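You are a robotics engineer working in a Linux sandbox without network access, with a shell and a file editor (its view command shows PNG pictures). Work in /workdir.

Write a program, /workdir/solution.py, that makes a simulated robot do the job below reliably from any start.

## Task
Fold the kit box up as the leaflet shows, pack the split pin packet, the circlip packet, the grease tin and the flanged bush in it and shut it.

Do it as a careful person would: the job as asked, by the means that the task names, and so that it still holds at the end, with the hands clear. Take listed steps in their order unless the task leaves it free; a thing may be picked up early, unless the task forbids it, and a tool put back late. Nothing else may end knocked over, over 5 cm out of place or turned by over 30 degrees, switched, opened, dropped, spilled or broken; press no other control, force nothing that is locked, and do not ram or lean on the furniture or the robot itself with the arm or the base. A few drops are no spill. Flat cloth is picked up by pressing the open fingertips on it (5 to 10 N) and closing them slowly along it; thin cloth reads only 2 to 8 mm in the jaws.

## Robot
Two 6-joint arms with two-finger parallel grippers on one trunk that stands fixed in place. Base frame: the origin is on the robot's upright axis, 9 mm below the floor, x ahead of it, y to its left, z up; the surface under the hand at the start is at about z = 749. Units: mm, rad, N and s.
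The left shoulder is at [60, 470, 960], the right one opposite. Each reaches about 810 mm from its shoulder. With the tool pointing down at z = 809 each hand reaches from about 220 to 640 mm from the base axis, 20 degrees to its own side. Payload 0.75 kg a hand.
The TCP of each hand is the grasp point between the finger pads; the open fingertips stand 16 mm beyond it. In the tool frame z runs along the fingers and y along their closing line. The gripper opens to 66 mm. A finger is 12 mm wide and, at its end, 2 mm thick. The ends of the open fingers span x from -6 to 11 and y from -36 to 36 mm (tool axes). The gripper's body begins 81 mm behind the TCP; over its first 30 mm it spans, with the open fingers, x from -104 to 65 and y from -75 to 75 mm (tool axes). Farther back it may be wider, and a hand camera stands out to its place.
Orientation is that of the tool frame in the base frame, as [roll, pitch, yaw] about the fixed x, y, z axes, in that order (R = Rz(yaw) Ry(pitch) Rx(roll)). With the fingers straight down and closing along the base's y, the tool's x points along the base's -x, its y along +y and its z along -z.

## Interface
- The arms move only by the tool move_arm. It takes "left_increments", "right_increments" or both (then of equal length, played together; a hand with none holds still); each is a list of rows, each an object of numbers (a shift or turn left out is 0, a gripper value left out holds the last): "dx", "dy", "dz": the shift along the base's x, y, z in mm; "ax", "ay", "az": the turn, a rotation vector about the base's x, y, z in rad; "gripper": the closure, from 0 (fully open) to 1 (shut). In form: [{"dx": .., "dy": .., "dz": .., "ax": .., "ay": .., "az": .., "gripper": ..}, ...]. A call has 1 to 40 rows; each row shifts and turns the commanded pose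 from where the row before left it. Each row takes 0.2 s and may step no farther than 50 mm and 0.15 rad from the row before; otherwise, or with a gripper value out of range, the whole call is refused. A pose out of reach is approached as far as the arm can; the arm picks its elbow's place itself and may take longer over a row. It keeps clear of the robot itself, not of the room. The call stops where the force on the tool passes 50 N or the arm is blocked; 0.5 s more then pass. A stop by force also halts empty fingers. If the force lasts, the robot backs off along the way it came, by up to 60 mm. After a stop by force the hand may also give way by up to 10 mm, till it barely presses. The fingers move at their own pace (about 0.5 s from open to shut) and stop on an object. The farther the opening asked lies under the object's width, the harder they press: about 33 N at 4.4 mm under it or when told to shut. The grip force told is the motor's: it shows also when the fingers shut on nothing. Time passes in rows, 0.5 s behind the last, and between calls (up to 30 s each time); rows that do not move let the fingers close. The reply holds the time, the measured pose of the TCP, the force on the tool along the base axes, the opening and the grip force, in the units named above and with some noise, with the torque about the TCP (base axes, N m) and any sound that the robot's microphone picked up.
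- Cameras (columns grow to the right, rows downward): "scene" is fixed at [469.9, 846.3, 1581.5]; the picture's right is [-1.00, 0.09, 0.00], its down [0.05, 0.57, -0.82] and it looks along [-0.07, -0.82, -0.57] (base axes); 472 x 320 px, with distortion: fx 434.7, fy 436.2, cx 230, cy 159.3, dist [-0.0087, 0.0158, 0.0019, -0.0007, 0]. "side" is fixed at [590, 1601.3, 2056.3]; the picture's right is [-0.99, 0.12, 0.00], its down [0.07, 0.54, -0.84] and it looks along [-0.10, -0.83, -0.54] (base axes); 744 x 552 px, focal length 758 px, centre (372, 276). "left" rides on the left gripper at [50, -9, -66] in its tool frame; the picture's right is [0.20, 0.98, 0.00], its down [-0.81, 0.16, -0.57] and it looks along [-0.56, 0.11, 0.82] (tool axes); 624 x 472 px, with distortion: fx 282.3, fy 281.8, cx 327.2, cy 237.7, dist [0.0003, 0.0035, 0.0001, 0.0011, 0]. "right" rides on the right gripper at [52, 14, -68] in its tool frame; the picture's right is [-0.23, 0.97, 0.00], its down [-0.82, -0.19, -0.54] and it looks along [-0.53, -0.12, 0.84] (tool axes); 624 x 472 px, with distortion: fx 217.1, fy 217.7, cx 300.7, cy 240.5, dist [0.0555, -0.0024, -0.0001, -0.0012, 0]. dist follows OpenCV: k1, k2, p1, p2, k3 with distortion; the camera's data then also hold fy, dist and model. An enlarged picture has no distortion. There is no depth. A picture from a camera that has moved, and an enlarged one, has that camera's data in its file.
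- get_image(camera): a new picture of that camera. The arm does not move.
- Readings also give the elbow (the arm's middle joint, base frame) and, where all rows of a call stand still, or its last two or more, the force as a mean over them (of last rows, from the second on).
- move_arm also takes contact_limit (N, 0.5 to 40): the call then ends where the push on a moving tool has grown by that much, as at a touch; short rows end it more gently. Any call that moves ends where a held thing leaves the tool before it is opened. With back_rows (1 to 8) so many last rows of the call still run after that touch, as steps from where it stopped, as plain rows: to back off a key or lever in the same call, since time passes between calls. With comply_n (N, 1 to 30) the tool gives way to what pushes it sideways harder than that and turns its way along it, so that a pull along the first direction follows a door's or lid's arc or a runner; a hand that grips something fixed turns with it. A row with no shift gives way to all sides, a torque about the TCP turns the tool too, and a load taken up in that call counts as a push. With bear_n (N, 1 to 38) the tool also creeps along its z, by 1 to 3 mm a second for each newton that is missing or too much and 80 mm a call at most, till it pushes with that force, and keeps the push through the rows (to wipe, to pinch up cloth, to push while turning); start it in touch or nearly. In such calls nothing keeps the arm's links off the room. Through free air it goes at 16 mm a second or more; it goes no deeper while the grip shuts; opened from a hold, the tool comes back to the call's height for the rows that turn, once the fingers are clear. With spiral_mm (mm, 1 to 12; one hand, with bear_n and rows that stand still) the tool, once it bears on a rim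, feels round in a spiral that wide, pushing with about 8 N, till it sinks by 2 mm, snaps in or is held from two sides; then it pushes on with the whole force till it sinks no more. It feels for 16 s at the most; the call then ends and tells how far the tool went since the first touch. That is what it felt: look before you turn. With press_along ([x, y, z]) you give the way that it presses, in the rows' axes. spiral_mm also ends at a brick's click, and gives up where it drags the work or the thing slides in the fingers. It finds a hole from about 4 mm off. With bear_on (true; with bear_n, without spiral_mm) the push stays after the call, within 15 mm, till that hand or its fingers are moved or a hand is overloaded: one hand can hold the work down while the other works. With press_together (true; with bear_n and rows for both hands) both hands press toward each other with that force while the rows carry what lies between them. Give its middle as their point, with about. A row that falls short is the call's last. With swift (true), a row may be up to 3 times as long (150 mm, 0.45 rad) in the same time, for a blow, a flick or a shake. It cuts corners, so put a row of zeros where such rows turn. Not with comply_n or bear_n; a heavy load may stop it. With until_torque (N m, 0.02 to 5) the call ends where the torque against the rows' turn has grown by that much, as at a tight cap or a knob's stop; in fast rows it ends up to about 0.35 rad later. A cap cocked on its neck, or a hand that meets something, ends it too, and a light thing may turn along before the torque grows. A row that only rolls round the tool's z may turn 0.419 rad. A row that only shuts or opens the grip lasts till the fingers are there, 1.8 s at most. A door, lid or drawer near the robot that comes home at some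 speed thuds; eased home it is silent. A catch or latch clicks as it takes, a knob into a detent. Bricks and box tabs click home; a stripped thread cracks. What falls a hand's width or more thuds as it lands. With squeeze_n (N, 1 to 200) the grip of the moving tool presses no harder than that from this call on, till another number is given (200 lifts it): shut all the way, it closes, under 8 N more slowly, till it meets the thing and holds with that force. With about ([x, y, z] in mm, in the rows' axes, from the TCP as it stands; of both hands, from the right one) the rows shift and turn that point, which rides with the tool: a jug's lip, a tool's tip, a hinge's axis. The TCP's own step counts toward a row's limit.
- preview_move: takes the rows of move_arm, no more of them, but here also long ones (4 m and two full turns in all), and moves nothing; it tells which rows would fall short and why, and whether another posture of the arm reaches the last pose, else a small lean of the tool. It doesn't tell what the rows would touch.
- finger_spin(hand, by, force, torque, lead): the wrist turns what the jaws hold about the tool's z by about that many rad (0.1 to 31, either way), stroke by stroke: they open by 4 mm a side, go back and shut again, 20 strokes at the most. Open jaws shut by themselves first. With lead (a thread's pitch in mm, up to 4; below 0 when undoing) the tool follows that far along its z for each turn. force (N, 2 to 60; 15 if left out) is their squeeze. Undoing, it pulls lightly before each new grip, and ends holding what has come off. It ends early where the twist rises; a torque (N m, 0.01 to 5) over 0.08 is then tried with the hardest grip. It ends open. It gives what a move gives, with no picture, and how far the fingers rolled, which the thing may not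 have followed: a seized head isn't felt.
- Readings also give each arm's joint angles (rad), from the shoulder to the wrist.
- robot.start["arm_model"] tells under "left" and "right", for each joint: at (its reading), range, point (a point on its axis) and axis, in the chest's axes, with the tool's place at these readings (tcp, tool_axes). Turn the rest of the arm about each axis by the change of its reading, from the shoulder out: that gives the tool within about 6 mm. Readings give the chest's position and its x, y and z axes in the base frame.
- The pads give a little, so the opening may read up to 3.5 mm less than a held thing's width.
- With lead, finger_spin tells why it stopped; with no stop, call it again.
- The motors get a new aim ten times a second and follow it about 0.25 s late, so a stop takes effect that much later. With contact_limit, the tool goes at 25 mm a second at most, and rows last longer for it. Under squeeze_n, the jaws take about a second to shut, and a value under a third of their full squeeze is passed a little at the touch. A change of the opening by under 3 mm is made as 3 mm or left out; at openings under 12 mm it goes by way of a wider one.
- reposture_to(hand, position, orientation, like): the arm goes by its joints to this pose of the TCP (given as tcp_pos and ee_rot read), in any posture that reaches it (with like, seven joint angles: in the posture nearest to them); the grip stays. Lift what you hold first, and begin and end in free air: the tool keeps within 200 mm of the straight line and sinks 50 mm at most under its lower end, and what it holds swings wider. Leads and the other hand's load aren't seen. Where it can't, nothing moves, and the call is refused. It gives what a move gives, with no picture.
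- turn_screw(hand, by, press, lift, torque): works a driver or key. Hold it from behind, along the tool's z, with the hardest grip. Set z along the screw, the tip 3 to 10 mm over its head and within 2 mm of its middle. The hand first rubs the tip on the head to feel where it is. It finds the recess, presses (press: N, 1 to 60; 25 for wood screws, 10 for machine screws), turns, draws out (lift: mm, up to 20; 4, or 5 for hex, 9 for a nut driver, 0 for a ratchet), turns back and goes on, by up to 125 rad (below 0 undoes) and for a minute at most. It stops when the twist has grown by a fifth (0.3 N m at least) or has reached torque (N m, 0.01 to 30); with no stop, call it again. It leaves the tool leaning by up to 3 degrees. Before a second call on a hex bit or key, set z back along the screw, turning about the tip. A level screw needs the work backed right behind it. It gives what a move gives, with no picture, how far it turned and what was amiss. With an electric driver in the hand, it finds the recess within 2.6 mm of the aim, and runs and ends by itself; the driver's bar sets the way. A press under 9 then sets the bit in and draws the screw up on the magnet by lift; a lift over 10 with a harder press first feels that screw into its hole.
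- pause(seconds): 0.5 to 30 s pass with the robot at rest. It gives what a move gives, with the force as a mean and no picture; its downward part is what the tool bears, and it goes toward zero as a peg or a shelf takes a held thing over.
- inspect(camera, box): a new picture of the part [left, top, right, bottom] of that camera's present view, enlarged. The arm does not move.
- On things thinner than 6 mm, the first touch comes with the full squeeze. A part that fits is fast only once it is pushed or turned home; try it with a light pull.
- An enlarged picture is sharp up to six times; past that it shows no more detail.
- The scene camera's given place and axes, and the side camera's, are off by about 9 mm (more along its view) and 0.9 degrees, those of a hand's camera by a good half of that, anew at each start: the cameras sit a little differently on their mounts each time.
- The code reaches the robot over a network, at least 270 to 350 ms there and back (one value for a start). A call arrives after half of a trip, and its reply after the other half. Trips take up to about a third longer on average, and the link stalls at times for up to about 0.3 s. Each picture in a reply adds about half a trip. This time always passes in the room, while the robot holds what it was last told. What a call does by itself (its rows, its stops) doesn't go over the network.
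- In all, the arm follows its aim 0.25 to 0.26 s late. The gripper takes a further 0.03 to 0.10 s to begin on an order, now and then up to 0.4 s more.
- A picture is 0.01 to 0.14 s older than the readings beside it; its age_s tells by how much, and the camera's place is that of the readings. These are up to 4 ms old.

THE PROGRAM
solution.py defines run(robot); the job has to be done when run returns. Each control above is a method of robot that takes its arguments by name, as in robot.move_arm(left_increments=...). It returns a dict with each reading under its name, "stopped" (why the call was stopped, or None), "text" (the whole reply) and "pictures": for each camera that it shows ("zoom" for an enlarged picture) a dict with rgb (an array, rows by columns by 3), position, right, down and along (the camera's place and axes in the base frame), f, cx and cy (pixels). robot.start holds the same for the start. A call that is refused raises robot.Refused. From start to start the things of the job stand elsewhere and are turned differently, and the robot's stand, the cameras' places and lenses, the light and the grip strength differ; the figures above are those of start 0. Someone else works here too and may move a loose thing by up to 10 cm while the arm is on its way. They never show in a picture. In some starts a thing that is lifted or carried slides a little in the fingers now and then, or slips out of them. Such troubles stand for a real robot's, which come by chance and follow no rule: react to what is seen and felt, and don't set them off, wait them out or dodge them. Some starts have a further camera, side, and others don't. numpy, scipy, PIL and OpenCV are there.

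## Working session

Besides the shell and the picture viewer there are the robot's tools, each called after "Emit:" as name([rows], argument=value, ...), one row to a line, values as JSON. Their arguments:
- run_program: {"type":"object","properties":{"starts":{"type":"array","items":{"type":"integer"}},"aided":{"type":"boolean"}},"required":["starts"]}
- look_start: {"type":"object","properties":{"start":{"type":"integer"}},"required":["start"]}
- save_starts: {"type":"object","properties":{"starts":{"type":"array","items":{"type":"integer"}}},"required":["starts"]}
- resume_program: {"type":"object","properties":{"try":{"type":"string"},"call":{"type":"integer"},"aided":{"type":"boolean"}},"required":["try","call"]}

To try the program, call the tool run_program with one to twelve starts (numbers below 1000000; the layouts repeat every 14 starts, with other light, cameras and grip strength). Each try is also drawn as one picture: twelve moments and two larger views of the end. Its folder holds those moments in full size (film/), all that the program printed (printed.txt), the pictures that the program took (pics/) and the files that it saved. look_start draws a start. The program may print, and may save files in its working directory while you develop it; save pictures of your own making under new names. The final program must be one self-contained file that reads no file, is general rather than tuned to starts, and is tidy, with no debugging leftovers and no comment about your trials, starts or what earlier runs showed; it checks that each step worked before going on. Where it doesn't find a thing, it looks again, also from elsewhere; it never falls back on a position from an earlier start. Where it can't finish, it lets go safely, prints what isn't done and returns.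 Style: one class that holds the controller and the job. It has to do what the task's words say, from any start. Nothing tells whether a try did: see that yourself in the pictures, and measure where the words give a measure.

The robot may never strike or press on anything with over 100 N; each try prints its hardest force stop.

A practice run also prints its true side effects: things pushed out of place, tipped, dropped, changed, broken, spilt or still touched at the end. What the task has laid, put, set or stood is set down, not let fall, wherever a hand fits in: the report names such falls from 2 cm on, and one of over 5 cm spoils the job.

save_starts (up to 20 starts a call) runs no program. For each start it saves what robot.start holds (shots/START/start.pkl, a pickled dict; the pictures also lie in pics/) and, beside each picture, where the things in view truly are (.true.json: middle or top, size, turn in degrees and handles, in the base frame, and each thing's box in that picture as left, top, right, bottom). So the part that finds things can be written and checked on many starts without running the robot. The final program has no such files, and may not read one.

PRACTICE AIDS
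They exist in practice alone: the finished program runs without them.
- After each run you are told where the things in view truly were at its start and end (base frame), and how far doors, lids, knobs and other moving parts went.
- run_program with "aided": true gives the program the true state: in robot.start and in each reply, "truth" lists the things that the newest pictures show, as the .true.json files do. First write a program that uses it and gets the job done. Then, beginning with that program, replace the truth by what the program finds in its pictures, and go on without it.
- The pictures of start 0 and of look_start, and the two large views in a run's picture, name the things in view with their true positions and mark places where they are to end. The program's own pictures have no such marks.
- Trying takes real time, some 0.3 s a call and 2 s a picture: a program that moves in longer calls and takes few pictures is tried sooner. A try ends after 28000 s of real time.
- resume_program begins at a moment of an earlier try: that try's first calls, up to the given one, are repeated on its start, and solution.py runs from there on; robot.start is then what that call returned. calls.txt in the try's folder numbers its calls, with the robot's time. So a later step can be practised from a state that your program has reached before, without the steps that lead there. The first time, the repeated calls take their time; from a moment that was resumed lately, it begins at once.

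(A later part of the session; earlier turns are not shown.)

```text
truly, at the end (base frame, mm): kit box middle [327.0, -210.0, 747.0], turned -130.0 degrees; split pin packet middle [299.0, -258.0, 757.0], turned 144.0 degrees; kit box inside top [328.0, -211.0, 748.0], turned -130.0 degrees; circlip packet middle [364.0, -173.0, 757.0], turned 134.0 degrees; grease tin middle [351.0, -233.0, 757.0], turned 5.0 degrees; flanged bush middle [311.0, -198.0, 757.0], turned 156.0 degrees; kit box right back ear middle [332.0, -311.0, 772.0], turned to 89.4 degrees (shut 90.0, open 0.0); kit box right lid wing middle [270.0, -285.0, 778.0], turned to 98.9 degrees (shut 90.0, open 0.0); kit box lid middle [332.0, -214.0, 796.0], turned to 92.3 degrees (shut 90.0, open 0.0); kit box back wall middle [383.0, -256.0, 772.0], turned to 87.4 degrees (shut 90.0, open 0.0); kit box right side middle [262.0, -288.0, 772.0], turned to 89.2 degrees (shut 90.0, open 0.0); kit box left back ear middle [427.0, -196.0, 772.0], turned to 89.4 degrees (shut 90.0, open 0.0); kit box wall top middle [274.0, -166.0, 796.0], turned to 87.9 degrees (shut 90.0, open 0.0); kit box lid flap middle [281.0, -171.0, 776.0], turned to 87.3 degrees (shut 90.0, open 0.0); kit box inner wall middle [277.0, -168.0, 772.0], turned to 91.2 degrees (shut 90.0, open 0.0); kit box front wall middle [272.0, -164.0, 772.0], turned to 89.4 degrees (shut 90.0, open 0.0)
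truly, parts that move: kit box front wall turns from 90 (shut) to 0 (open) degrees: -0 at the start, -0.1 to 91.5 on the way, 89.4 at the end; kit box left side turns from 90 (shut) to 0 (open) degrees: 0 at the start, 0 to 142.6 on the way, 89.2 at the end; kit box wall top turns from 90 (shut) to 0 (open) degrees: -0 at the start, -0.1 to 96.9 on the way, 87.9 at the end; kit box left front ear turns from 90 (shut) to 0 (open) degrees: -0 at the start, -13.5 to 137.6 on the way, 89.6 at the end; kit box inner wall turns from 90 (shut) to 0 (open) degrees: -0 at the start, -0.2 to 109.9 on the way, 91.2 at the end; kit box back wall turns from 90 (shut) to 0 (open) degrees: -0 at the start, -0.3 to 90.5 on the way, 87.4 at the end; kit box left back ear turns from 90 (shut) to 0 (open) degrees: 0 at the start, -13.8 to 137.7 on the way, 89.4 at the end; kit box right side turns from 90 (shut) to 0 (open) degrees: 0 at the start, 0 to 145.4 on the way, 89.2 at the end
pack part 2 of 4: the part is not in the fingers
DONE {'Rbe': 89, 'Rw': 99, 'lid': 92, 'back': 87, 'Rs': 89, 'Lbe': 89, 'top': 88, 'flap': 87, 'inner': 91, 'front': 89}

start 231: the program ran to its end; ended at 1194 s after 484 calls; force stops 0; side effects: kit box flap is still touched; kit box left side is still touched; picture: runs/100_start231/film.png
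truly, at the start (base frame, mm): kit box middle [355.0, -266.0, 735.0], turned -106.0 degrees; split pin packet middle [442.0, 47.0, 747.0], turned -49.0 degrees; kit box inside top [356.0, -266.0, 736.0], turned -106.0 degrees; circlip packet middle [422.0, -54.0, 746.0], turned -52.0 degrees; grease tin middle [350.0, 63.0, 746.0], turned 75.0 degrees; flanged bush middle [318.0, -21.0, 747.0], turned -143.0 degrees; kit box front wall middle [262.0, -240.0, 735.0], turned to -0.0 degrees (shut 90.0, open 0.0); kit box left side middle [389.0, -144.0, 735.0], turned to 0.0 degrees (shut 90.0, open 0.0); kit box wall top middle [235.0, -232.0, 735.0], turned to -0.0 degrees (shut 90.0, open 0.0); kit box back wall middle [447.0, -292.0, 735.0], turned to -0.0 degrees (shut 90.0, open 0.0); kit box left front ear middle [295.0, -118.0, 735.0], turned to -0.0 degrees (shut 90.0, open 0.0); kit box inner wall middle [209.0, -225.0, 735.0], turned to -0.0 degrees (shut 90.0, open 0.0); service kit tray middle [393.0, 4.0, 740.0], turned -103.0 degrees; kit box right side middle [320.0, -387.0, 735.0], turned to 0.0 degrees (shut 90.0, open 0.0); kit box left back ear middle [481.0, -171.0, 735.0], turned to 0.0 degrees (shut 90.0, open 0.0); kit box right front ear middle [227.0, -360.0, 735.0], turned to -0.0 degrees (shut 90.0, open 0.0)
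truly, at the end (base frame, mm): kit box middle [310.0, -232.0, 735.0], turned -119.0 degrees; split pin packet middle [442.0, 47.0, 747.0], turned -49.0 degrees; kit box inside top [311.0, -233.0, 737.0], turned -119.0 degrees; circlip packet middle [422.0, -54.0, 746.0], turned -52.0 degrees; grease tin middle [350.0, 63.0, 746.0], turned 75.0 degrees; flanged bush middle [318.0, -21.0, 747.0], turned -143.0 degrees; kit box left side middle [359.0, -144.0, 760.0], turned to 91.1 degrees (shut 90.0, open 0.0); kit box lid flap middle [541.0, -360.0, 754.0], turned to 58.9 degrees (shut 90.0, open 0.0); kit box left front ear middle [285.0, -136.0, 759.0], turned to 89.6 degrees (shut 90.0, open 0.0); kit box left back ear middle [410.0, -203.0, 759.0], turned to 79.3 degrees (shut 90.0, open 0.0); kit box right lid wing middle [430.0, -407.0, 755.0], turned to 99.6 degrees (shut 90.0, open 0.0); kit box lid middle [473.0, -323.0, 736.0], turned to 0.4 degrees (shut 90.0, open 0.0); kit box wall top middle [250.0, -199.0, 784.0], turned to 93.6 degrees (shut 90.0, open 0.0); kit box inner wall middle [253.0, -201.0, 760.0], turned to 85.6 degrees (shut 90.0, open 0.0); kit box front wall middle [247.0, -197.0, 760.0], turned to 89.4 degrees (shut 90.0, open 0.0); kit box back wall middle [394.0, -279.0, 736.0], turned to 0.1 degrees (shut 90.0, open 0.0)
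truly, parts that move: kit box front wall turns from 90 (shut) to 0 (open) degrees: -0 at the start, -0.8 to 91.2 on the way, 89.4 at the end; kit box left side turns from 90 (shut) to 0 (open) degrees: 0 at the start, 0 to 145.1 on the way, 91.1 at the end; kit box wall top turns from 90 (shut) to 0 (open) degrees: -0 at the start, -0.2 to 98.2 on the way, 93.6 at the end; kit box back wall turns from 90 (shut) to 0 (open) degrees: -0 at the start, -0.7 to 0.5 on the way, 0.1 at the end; kit box left front ear turns from 90 (shut) to 0 (open) degrees: -0 at the start, -19.9 to 135.8 on the way, 89.6 at the end; kit box inner wall turns from 90 (shut) to 0 (open) degrees: -0 at the start, -0 to 117.6 on the way, 85.6 at the end; kit box right side turns from 90 (shut) to 0 (open) degrees: 0 at the start, 0 to 144.9 on the way, 90 at the end; kit box left back ear turns from 90 (shut) to 0 (open) degrees: 0 at the start, -20.1 to 137.7 on the way, 79.3 at the end
no fit scene
ERROR KeyError('scene') [('run', 7), ('go', 129), ('work', 1232), ('raise_back', 680), ('snap', 50), ('shoot', 87), ('shoot', 414)]

start 233: the program ran to its end; ended at 1698 s after 778 calls; force stops 0; side effects: none; picture: runs/100_start233/film.png
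truly, at the start (base frame, mm): kit box middle [357.0, -153.0, 744.0], turned -129.0 degrees; split pin packet middle [605.0, 50.0, 756.0], turned 35.0 degrees; kit box inside top [358.0, -154.0, 746.0], turned -129.0 degrees; circlip packet middle [527.0, -5.0, 756.0], turned -157.0 degrees; grease tin middle [524.0, 129.0, 755.0], turned -94.0 degrees; flanged bush middle [470.0, 72.0, 756.0], turned -56.0 degrees; kit box left front ear middle [360.0, 7.0, 744.0], turned to -0.0 degrees (shut 90.0, open 0.0); kit box left side middle [436.0, -55.0, 744.0], turned to 0.0 degrees (shut 90.0, open 0.0); kit box inner wall middle [239.0, -57.0, 744.0], turned to -0.0 degrees (shut 90.0, open 0.0); kit box wall top middle [260.0, -75.0, 744.0], turned to -0.0 degrees (shut 90.0, open 0.0); kit box front wall middle [282.0, -92.0, 744.0], turned to -0.0 degrees (shut 90.0, open 0.0); service kit tray middle [531.0, 73.0, 749.0], turned -140.0 degrees; kit box right side middle [277.0, -251.0, 744.0], turned to 0.0 degrees (shut 90.0, open 0.0); kit box right front ear middle [202.0, -189.0, 744.0], turned to -0.0 degrees (shut 90.0, open 0.0); kit box back wall middle [432.0, -213.0, 744.0], turned to -0.0 degrees (shut 90.0, open 0.0); kit box right back ear middle [352.0, -311.0, 744.0], turned to 0.0 degrees (shut 90.0, open 0.0)
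truly, at the end (base frame, mm): kit box middle [343.0, -120.0, 744.0], turned -154.0 degrees; split pin packet middle [293.0, -139.0, 755.0], turned -58.0 degrees; kit box inside top [344.0, -122.0, 746.0], turned -154.0 degrees; circlip packet middle [387.0, -96.0, 755.0], turned 121.0 degrees; grease tin middle [357.0, -149.0, 755.0], turned -125.0 degrees; flanged bush middle [335.0, -102.0, 755.0], turned -70.0 degrees; kit box right back ear middle [306.0, -215.0, 769.0], turned to 89.4 degrees (shut 90.0, open 0.0); kit box back wall middle [375.0, -186.0, 769.0], turned to 87.5 degrees (shut 90.0, open 0.0); kit box leaflet middle [511.0, -610.0, 875.0], turned -145.0 degrees; kit box lid middle [346.0, -127.0, 793.0], turned to 93.0 degrees (shut 90.0, open 0.0); kit box right lid wing middle [260.0, -166.0, 774.0], turned to 96.4 degrees (shut 90.0, open 0.0); kit box right side middle [252.0, -165.0, 769.0], turned to 89.3 degrees (shut 90.0, open 0.0); kit box left back ear middle [440.0, -150.0, 769.0], turned to 89.4 degrees (shut 90.0, open 0.0); kit box left lid wing middle [430.0, -83.0, 774.0], turned to 99.2 degrees (shut 90.0, open 0.0); kit box wall top middle [313.0, -59.0, 794.0], turned to 87.3 degrees (shut 90.0, open 0.0); service kit tray middle [504.0, 94.0, 749.0], turned -140.0 degrees
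truly, parts that move: kit box left front ear turns from 90 (shut) to 0 (open) degrees: -0 at the start, -24 to 134.6 on the way, 89.6 at the end; kit box left side turns from 90 (shut) to 0 (open) degrees: 0 at the start, 0 to 146.5 on the way, 89.3 at the end; kit box inner wall turns from 90 (shut) to 0 (open) degrees: -0 at the start, -0 to 109.9 on the way, 91.8 at the end; kit box wall top turns from 90 (shut) to 0 (open) degrees: -0 at the start, -0 to 95.1 on the way, 87.3 at the end; kit box front wall turns from 90 (shut) to 0 (open) degrees: -0 at the start, -1 to 91.6 on the way, 89.4 at the end; kit box right side turns from 90 (shut) to 0 (open) degrees: 0 at the start, 0 to 148.1 on the way, 89.3 at the end; kit box right front ear turns from 90 (shut) to 0 (open) degrees: -0 at the start, -27.8 to 137.2 on the way, 89.6 at the end; kit box back wall turns from 90 (shut) to 0 (open) degrees: -0 at the start, -0.7 to 90.5 on the way, 87.5 at the end
pack part 1 of 4: the part is not in the fingers
DONE {'Rbe': 89, 'back': 88, 'lid': 93, 'Rw': 96, 'Rs': 89, 'Lbe': 89, 'Lw': 99, 'top': 87}

start 234: the program ran to its end; ended at 1532 s after 661 calls; force stops 0; side effects: none; picture: runs/100_start234/film.png
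truly, at the start (base frame, mm): kit box middle [372.0, -288.0, 734.0], turned -97.0 degrees; split pin packet middle [459.0, 75.0, 745.0], turned -105.0 degrees; kit box inside top [374.0, -288.0, 735.0], turned -97.0 degrees; circlip packet middle [419.0, -6.0, 746.0], turned 93.0 degrees; grease tin middle [335.0, 110.0, 745.0], turned 121.0 degrees; flanged bush middle [297.0, 26.0, 746.0], turned 98.0 degrees; kit box left side middle [388.0, -163.0, 734.0], turned to 0.0 degrees (shut 90.0, open 0.0); kit box left front ear middle [291.0, -151.0, 734.0], turned to -0.0 degrees (shut 90.0, open 0.0); kit box front wall middle [277.0, -276.0, 734.0], turned to -0.0 degrees (shut 90.0, open 0.0); kit box left back ear middle [483.0, -174.0, 734.0], turned to 0.0 degrees (shut 90.0, open 0.0); kit box wall top middle [249.0, -273.0, 734.0], turned to -0.0 degrees (shut 90.0, open 0.0); kit box back wall middle [468.0, -299.0, 734.0], turned to -0.0 degrees (shut 90.0, open 0.0); kit box inner wall middle [222.0, -270.0, 734.0], turned to -0.0 degrees (shut 90.0, open 0.0); service kit tray middle [373.0, 54.0, 739.0], turned -100.0 degrees; kit box right side middle [357.0, -413.0, 734.0], turned to 0.0 degrees (shut 90.0, open 0.0); kit box left lid wing middle [575.0, -196.0, 734.0], turned to 0.0 degrees (shut 90.0, open 0.0)
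truly, at the end (base frame, mm): kit box middle [318.0, -181.0, 734.0], turned -143.0 degrees; split pin packet middle [371.0, -164.0, 745.0], turned 132.0 degrees; kit box inside top [319.0, -183.0, 735.0], turned -143.0 degrees; circlip packet middle [279.0, -220.0, 745.0], turned 132.0 degrees; grease tin middle [303.0, -165.0, 744.0], turned 170.0 degrees; flanged bush middle [339.0, -208.0, 745.0], turned -64.0 degrees; kit box right back ear middle [300.0, -281.0, 759.0], turned to 89.4 degrees (shut 90.0, open 0.0); kit box back wall middle [362.0, -240.0, 759.0], turned to 87.4 degrees (shut 90.0, open 0.0); kit box lid middle [323.0, -187.0, 784.0], turned to 92.0 degrees (shut 90.0, open 0.0); kit box right lid wing middle [245.0, -241.0, 765.0], turned to 99.5 degrees (shut 90.0, open 0.0); kit box right side middle [237.0, -242.0, 759.0], turned to 89.2 degrees (shut 90.0, open 0.0); kit box left back ear middle [419.0, -192.0, 759.0], turned to 89.4 degrees (shut 90.0, open 0.0); kit box wall top middle [277.0, -126.0, 783.0], turned to 89.4 degrees (shut 90.0, open 0.0); kit box left lid wing middle [396.0, -128.0, 765.0], turned to 99.1 degrees (shut 90.0, open 0.0); kit box right front ear middle [219.0, -170.0, 759.0], turned to 89.6 degrees (shut 90.0, open 0.0); kit box lid flap middle [282.0, -133.0, 764.0], turned to 87.5 degrees (shut 90.0, open 0.0)
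truly, parts that move: kit box left side turns from 90 (shut) to 0 (open) degrees: 0 at the start, 0 to 142.3 on the way, 89.2 at the end; kit box left front ear turns from 90 (shut) to 0 (open) degrees: -0 at the start, -13 to 136.4 on the way, 89.6 at the end; kit box front wall turns from 90 (shut) to 0 (open) degrees: -0 at the start, -0.7 to 90.5 on the way, 89.4 at the end; kit box left back ear turns from 90 (shut) to 0 (open) degrees: 0 at the start, -13.2 to 138 on the way, 89.4 at the end; kit box wall top turns from 90 (shut) to 0 (open) degrees: -0 at the start, -0.1 to 97.3 on the way, 89.4 at the end; kit box back wall turns from 90 (shut) to 0 (open) degrees: -0 at the start, -1 to 90.5 on the way, 87.4 at the end; kit box inner wall turns from 90 (shut) to 0 (open) degrees: -0 at the start, -0.3 to 109.5 on the way, 89.8 at the end; kit box right side turns from 90 (shut) to 0 (open) degrees: 0 at the start, 0 to 146.9 on the way, 89.2 at the end
DONE {'Rbe': 89, 'back': 87, 'lid': 92, 'Rw': 100, 'Rs': 89, 'Lbe': 89, 'top': 89, 'Lw': 99, 'Rfe': 90, 'flap': 88}

start 235: the program ran to its end; ended at 1810 s after 776 calls; force stops 0; side effects: none; picture: runs/100_start235/film.png
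truly, at the start (base frame, mm): kit box middle [343.0, -208.0, 732.0], turned -101.0 degrees; split pin packet middle [404.0, 72.0, 742.0], turned 59.0 degrees; kit box inside top [345.0, -208.0, 733.0], turned -101.0 degrees; circlip packet middle [377.0, -19.0, 744.0], turned -24.0 degrees; grease tin middle [310.0, 97.0, 743.0], turned 131.0 degrees; flanged bush middle [276.0, 2.0, 743.0], turned 149.0 degrees; kit box back wall middle [438.0, -226.0, 732.0], turned to -0.0 degrees (shut 90.0, open 0.0); kit box front wall middle [248.0, -190.0, 732.0], turned to -0.0 degrees (shut 90.0, open 0.0); service kit tray middle [333.0, 55.0, 737.0], turned -103.0 degrees; kit box left side middle [366.0, -84.0, 732.0], turned to 0.0 degrees (shut 90.0, open 0.0); kit box right side middle [320.0, -332.0, 732.0], turned to 0.0 degrees (shut 90.0, open 0.0); kit box wall top middle [221.0, -185.0, 732.0], turned to -0.0 degrees (shut 90.0, open 0.0); kit box left back ear middle [460.0, -102.0, 732.0], turned to 0.0 degrees (shut 90.0, open 0.0); kit box right back ear middle [414.0, -350.0, 732.0], turned to 0.0 degrees (shut 90.0, open 0.0); kit box left front ear middle [271.0, -66.0, 732.0], turned to -0.0 degrees (shut 90.0, open 0.0); kit box inner wall middle [194.0, -180.0, 732.0], turned to -0.0 degrees (shut 90.0, open 0.0)
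truly, at the end (base frame, mm): kit box middle [306.0, -187.0, 732.0], turned -148.0 degrees; split pin packet middle [270.0, -230.0, 741.0], turned 128.0 degrees; kit box inside top [307.0, -188.0, 733.0], turned -148.0 degrees; circlip packet middle [353.0, -165.0, 743.0], turned 122.0 degrees; grease tin middle [295.0, -174.0, 743.0], turned 175.0 degrees; flanged bush middle [321.0, -215.0, 743.0], turned -62.0 degrees; kit box right back ear middle [280.0, -284.0, 756.0], turned to 89.4 degrees (shut 90.0, open 0.0); kit box back wall middle [345.0, -248.0, 756.0], turned to 87.6 degrees (shut 90.0, open 0.0); kit box lid middle [310.0, -193.0, 779.0], turned to 93.8 degrees (shut 90.0, open 0.0); kit box right lid wing middle [229.0, -240.0, 761.0], turned to 99.5 degrees (shut 90.0, open 0.0); kit box left back ear middle [405.0, -205.0, 756.0], turned to 89.4 degrees (shut 90.0, open 0.0); kit box right side middle [220.0, -241.0, 756.0], turned to 89.8 degrees (shut 90.0, open 0.0); kit box left lid wing middle [388.0, -141.0, 761.0], turned to 100.8 degrees (shut 90.0, open 0.0); kit box wall top middle [270.0, -129.0, 780.0], turned to 94.3 degrees (shut 90.0, open 0.0); kit box left side middle [392.0, -133.0, 756.0], turned to 89.8 degrees (shut 90.0, open 0.0); kit box lid flap middle [274.0, -136.0, 757.0], turned to 85.8 degrees (shut 90.0, open 0.0)
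truly, parts that move: kit box back wall turns from 90 (shut) to 0 (open) degrees: -0 at the start, -0.7 to 90.5 on the way, 87.6 at the end; kit box front wall turns from 90 (shut) to 0 (open) degrees: -0 at the start, -0.6 to 91.2 on the way, 89.4 at the end; kit box left side turns from 90 (shut) to 0 (open) degrees: 0 at the start, 0 to 146.7 on the way, 89.8 at the end; kit box right side turns from 90 (shut) to 0 (open) degrees: 0 at the start, 0 to 145.1 on the way, 89.8 at the end; kit box wall top turns from 90 (shut) to 0 (open) degrees: -0 at the start, -0.1 to 97.6 on the way, 94.3 at the end; kit box left back ear turns from 90 (shut) to 0 (open) degrees: 0 at the start, -23.8 to 137.5 on the way, 89.4 at the end; kit box right back ear turns from 90 (shut) to 0 (open) degrees: 0 at the start, -19 to 137.8 on the way, 89.4 at the end; kit box left front ear turns from 90 (shut) to 0 (open) degrees: -0 at the start, -23.6 to 136.4 on the way, 89.6 at the end
DONE {'Rbe': 89, 'back': 88, 'lid': 94, 'Rw': 100, 'Lbe': 89, 'Rs': 90, 'Lw': 101, 'top': 94, 'Ls': 90, 'flap': 86}

start 236: the program ran to its end; ended at 1644 s after 778 calls; force stops 0; side effects: none; picture: runs/100_start236/film.png
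truly, at the start (base frame, mm): kit box middle [314.0, -124.0, 733.0], turned -106.0 degrees; split pin packet middle [493.0, 189.0, 745.0], turned -153.0 degrees; kit box inside top [316.0, -124.0, 734.0], turned -106.0 degrees; circlip packet middle [491.0, 112.0, 744.0], turned 10.0 degrees; grease tin middle [369.0, 119.0, 743.0], turned 94.0 degrees; flanged bush middle [357.0, 216.0, 744.0], turned -6.0 degrees; service kit tray middle [431.0, 165.0, 738.0], turned -92.0 degrees; kit box back wall middle [407.0, -151.0, 733.0], turned to -0.0 degrees (shut 90.0, open 0.0); kit box front wall middle [222.0, -97.0, 733.0], turned to -0.0 degrees (shut 90.0, open 0.0); kit box left side middle [350.0, -3.0, 733.0], turned to 0.0 degrees (shut 90.0, open 0.0); kit box right side middle [279.0, -245.0, 733.0], turned to 0.0 degrees (shut 90.0, open 0.0); kit box left back ear middle [442.0, -30.0, 733.0], turned to 0.0 degrees (shut 90.0, open 0.0); kit box wall top middle [195.0, -89.0, 733.0], turned to -0.0 degrees (shut 90.0, open 0.0); kit box right back ear middle [371.0, -272.0, 733.0], turned to 0.0 degrees (shut 90.0, open 0.0); kit box left front ear middle [256.0, 24.0, 733.0], turned to -0.0 degrees (shut 90.0, open 0.0); kit box lid middle [494.0, -177.0, 733.0], turned to 0.0 degrees (shut 90.0, open 0.0)
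truly, at the end (base frame, mm): kit box middle [329.0, -75.0, 733.0], turned -145.0 degrees; split pin packet middle [285.0, -105.0, 744.0], turned -61.0 degrees; kit box inside top [330.0, -76.0, 734.0], turned -145.0 degrees; circlip packet middle [374.0, -47.0, 743.0], turned -49.0 degrees; grease tin middle [313.0, -51.0, 742.0], turned 174.0 degrees; flanged bush middle [345.0, -96.0, 743.0], turned -151.0 degrees; kit box right back ear middle [307.0, -173.0, 757.0], turned to 89.4 degrees (shut 90.0, open 0.0); service kit tray middle [431.0, 165.0, 738.0], turned -92.0 degrees; kit box back wall middle [371.0, -134.0, 757.0], turned to 87.4 degrees (shut 90.0, open 0.0); kit box right lid wing middle [254.0, -132.0, 764.0], turned to 99.0 degrees (shut 90.0, open 0.0); kit box right side middle [245.0, -133.0, 757.0], turned to 89.1 degrees (shut 90.0, open 0.0); kit box lid middle [333.0, -80.0, 783.0], turned to 91.7 degrees (shut 90.0, open 0.0); kit box left front ear middle [349.0, 23.0, 758.0], turned to 89.6 degrees (shut 90.0, open 0.0); kit box left back ear middle [429.0, -88.0, 757.0], turned to 89.4 degrees (shut 90.0, open 0.0); kit box wall top middle [289.0, -19.0, 782.0], turned to 84.9 degrees (shut 90.0, open 0.0); kit box front wall middle [287.0, -16.0, 757.0], turned to 89.4 degrees (shut 90.0, open 0.0)
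truly, parts that move: kit box back wall turns from 90 (shut) to 0 (open) degrees: -0 at the start, -0.7 to 90.5 on the way, 87.4 at the end; kit box front wall turns from 90 (shut) to 0 (open) degrees: -0 at the start, -1.3 to 91.3 on the way, 89.4 at the end; kit box left side turns from 90 (shut) to 0 (open) degrees: 0 at the start, 0 to 147.5 on the way, 89.1 at the end; kit box right side turns from 90 (shut) to 0 (open) degrees: 0 at the start, 0 to 148 on the way, 89.1 at the end; kit box left back ear turns from 90 (shut) to 0 (open) degrees: 0 at the start, -27 to 138.4 on the way, 89.4 at the end; kit box wall top turns from 90 (shut) to 0 (open) degrees: -0 at the start, -0.1 to 98.2 on the way, 84.9 at the end; kit box right back ear turns from 90 (shut) to 0 (open) degrees: 0 at the start, -27.8 to 137 on the way, 89.4 at the end; kit box left front ear turns from 90 (shut) to 0 (open) degrees: -0 at the start, -26.7 to 136.6 on the way, 89.6 at the end
pack part 2 of 4: the part is not in the fingers
DONE {'Rbe': 89, 'back': 87, 'Rw': 99, 'Rs': 89, 'lid': 92, 'Lfe': 90, 'Lbe': 89, 'top': 85, 'front': 89}

start 237: the program ran to its end; ended at 1464 s after 580 calls; force stops 0; side effects: none; picture: runs/100_start237/film.png
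truly, at the start (base frame, mm): kit box middle [362.0, -285.0, 732.0], turned -101.0 degrees; split pin packet middle [444.0, 26.0, 744.0], turned -66.0 degrees; kit box inside top [364.0, -285.0, 733.0], turned -101.0 degrees; circlip packet middle [462.0, -73.0, 743.0], turned 149.0 degrees; grease tin middle [371.0, 33.0, 743.0], turned -152.0 degrees; flanged bush middle [349.0, -57.0, 743.0], turned -143.0 degrees; kit box back wall middle [457.0, -304.0, 732.0], turned to -0.0 degrees (shut 90.0, open 0.0); kit box front wall middle [268.0, -265.0, 732.0], turned to -0.0 degrees (shut 90.0, open 0.0); kit box left side middle [387.0, -161.0, 732.0], turned to 0.0 degrees (shut 90.0, open 0.0); service kit tray middle [405.0, -4.0, 737.0], turned -95.0 degrees; kit box wall top middle [241.0, -260.0, 732.0], turned to -0.0 degrees (shut 90.0, open 0.0); kit box left back ear middle [481.0, -180.0, 732.0], turned to 0.0 degrees (shut 90.0, open 0.0); kit box left front ear middle [292.0, -142.0, 732.0], turned to -0.0 degrees (shut 90.0, open 0.0); kit box right side middle [337.0, -408.0, 732.0], turned to 0.0 degrees (shut 90.0, open 0.0); kit box inner wall middle [214.0, -254.0, 732.0], turned to -0.0 degrees (shut 90.0, open 0.0); kit box right back ear middle [431.0, -427.0, 732.0], turned to 0.0 degrees (shut 90.0, open 0.0)
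truly, at the end (base frame, mm): kit box middle [393.0, -286.0, 732.0], turned -140.0 degrees; split pin packet middle [444.0, 26.0, 744.0], turned -66.0 degrees; kit box inside top [394.0, -288.0, 733.0], turned -140.0 degrees; circlip packet middle [462.0, -73.0, 743.0], turned 149.0 degrees; grease tin middle [371.0, 33.0, 743.0], turned -152.0 degrees; flanged bush middle [349.0, -57.0, 743.0], turned -143.0 degrees; kit box inner wall middle [332.0, -216.0, 797.0], turned to 12.8 degrees (shut 90.0, open 0.0); kit box right back ear middle [383.0, -391.0, 758.0], turned to 79.4 degrees (shut 90.0, open 0.0); kit box right side middle [314.0, -353.0, 756.0], turned to 86.7 degrees (shut 90.0, open 0.0); kit box left back ear middle [498.0, -293.0, 758.0], turned to 79.4 degrees (shut 90.0, open 0.0); kit box right front ear middle [290.0, -280.0, 758.0], turned to 84.2 degrees (shut 90.0, open 0.0); kit box wall top middle [326.0, -208.0, 772.0], turned to 53.3 degrees (shut 90.0, open 0.0); kit box back wall middle [455.0, -360.0, 732.0], turned to -0.0 degrees (shut 90.0, open 0.0); kit box left side middle [471.0, -219.0, 756.0], turned to 86.2 degrees (shut 90.0, open 0.0); kit box front wall middle [336.0, -219.0, 750.0], turned to 48.3 degrees (shut 90.0, open 0.0); kit box left front ear middle [403.0, -184.0, 758.0], turned to 83.7 degrees (shut 90.0, open 0.0)
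truly, parts that move: kit box back wall turns from 90 (shut) to 0 (open) degrees: -0 at the start, -0.8 to 0.5 on the way, -0 at the end; kit box front wall turns from 90 (shut) to 0 (open) degrees: -0 at the start, -0.5 to 90.7 on the way, 48.3 at the end; kit box left side turns from 90 (shut) to 0 (open) degrees: 0 at the start, 0 to 144.9 on the way, 86.2 at the end; kit box wall top turns from 90 (shut) to 0 (open) degrees: -0 at the start, -0.1 to 94.4 on the way, 53.3 at the end; kit box left back ear turns from 90 (shut) to 0 (open) degrees: 0 at the start, -19.1 to 137.7 on the way, 79.4 at the end; kit box left front ear turns from 90 (shut) to 0 (open) degrees: -0 at the start, -18.9 to 136.1 on the way, 83.7 at the end; kit box right side turns from 90 (shut) to 0 (open) degrees: 0 at the start, 0 to 146.2 on the way, 86.7 at the end; kit box inner wall turns from 90 (shut) to 0 (open) degrees: -0 at the start, -0.1 to 26.7 on the way, 12.8 at the end
lock the front wall: the front wall is not up
lock the front wall: the front wall does not come upright
lock the front wall: the front wall does not come upright
ERROR SystemError('enough') [('run', 7), ('go', 129), ('work', 1228), ('begin', 127)]
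```

```bash
cd /workdir; cp -r dev tmp/dev_100; wc -l dev/*.py
```

```text
   658 dev/core.py
   133 dev/dbg.py
    67 dev/flat.py
  1280 dev/job.py
    57 dev/kin.py
   220 dev/see.py
  2415 total
```

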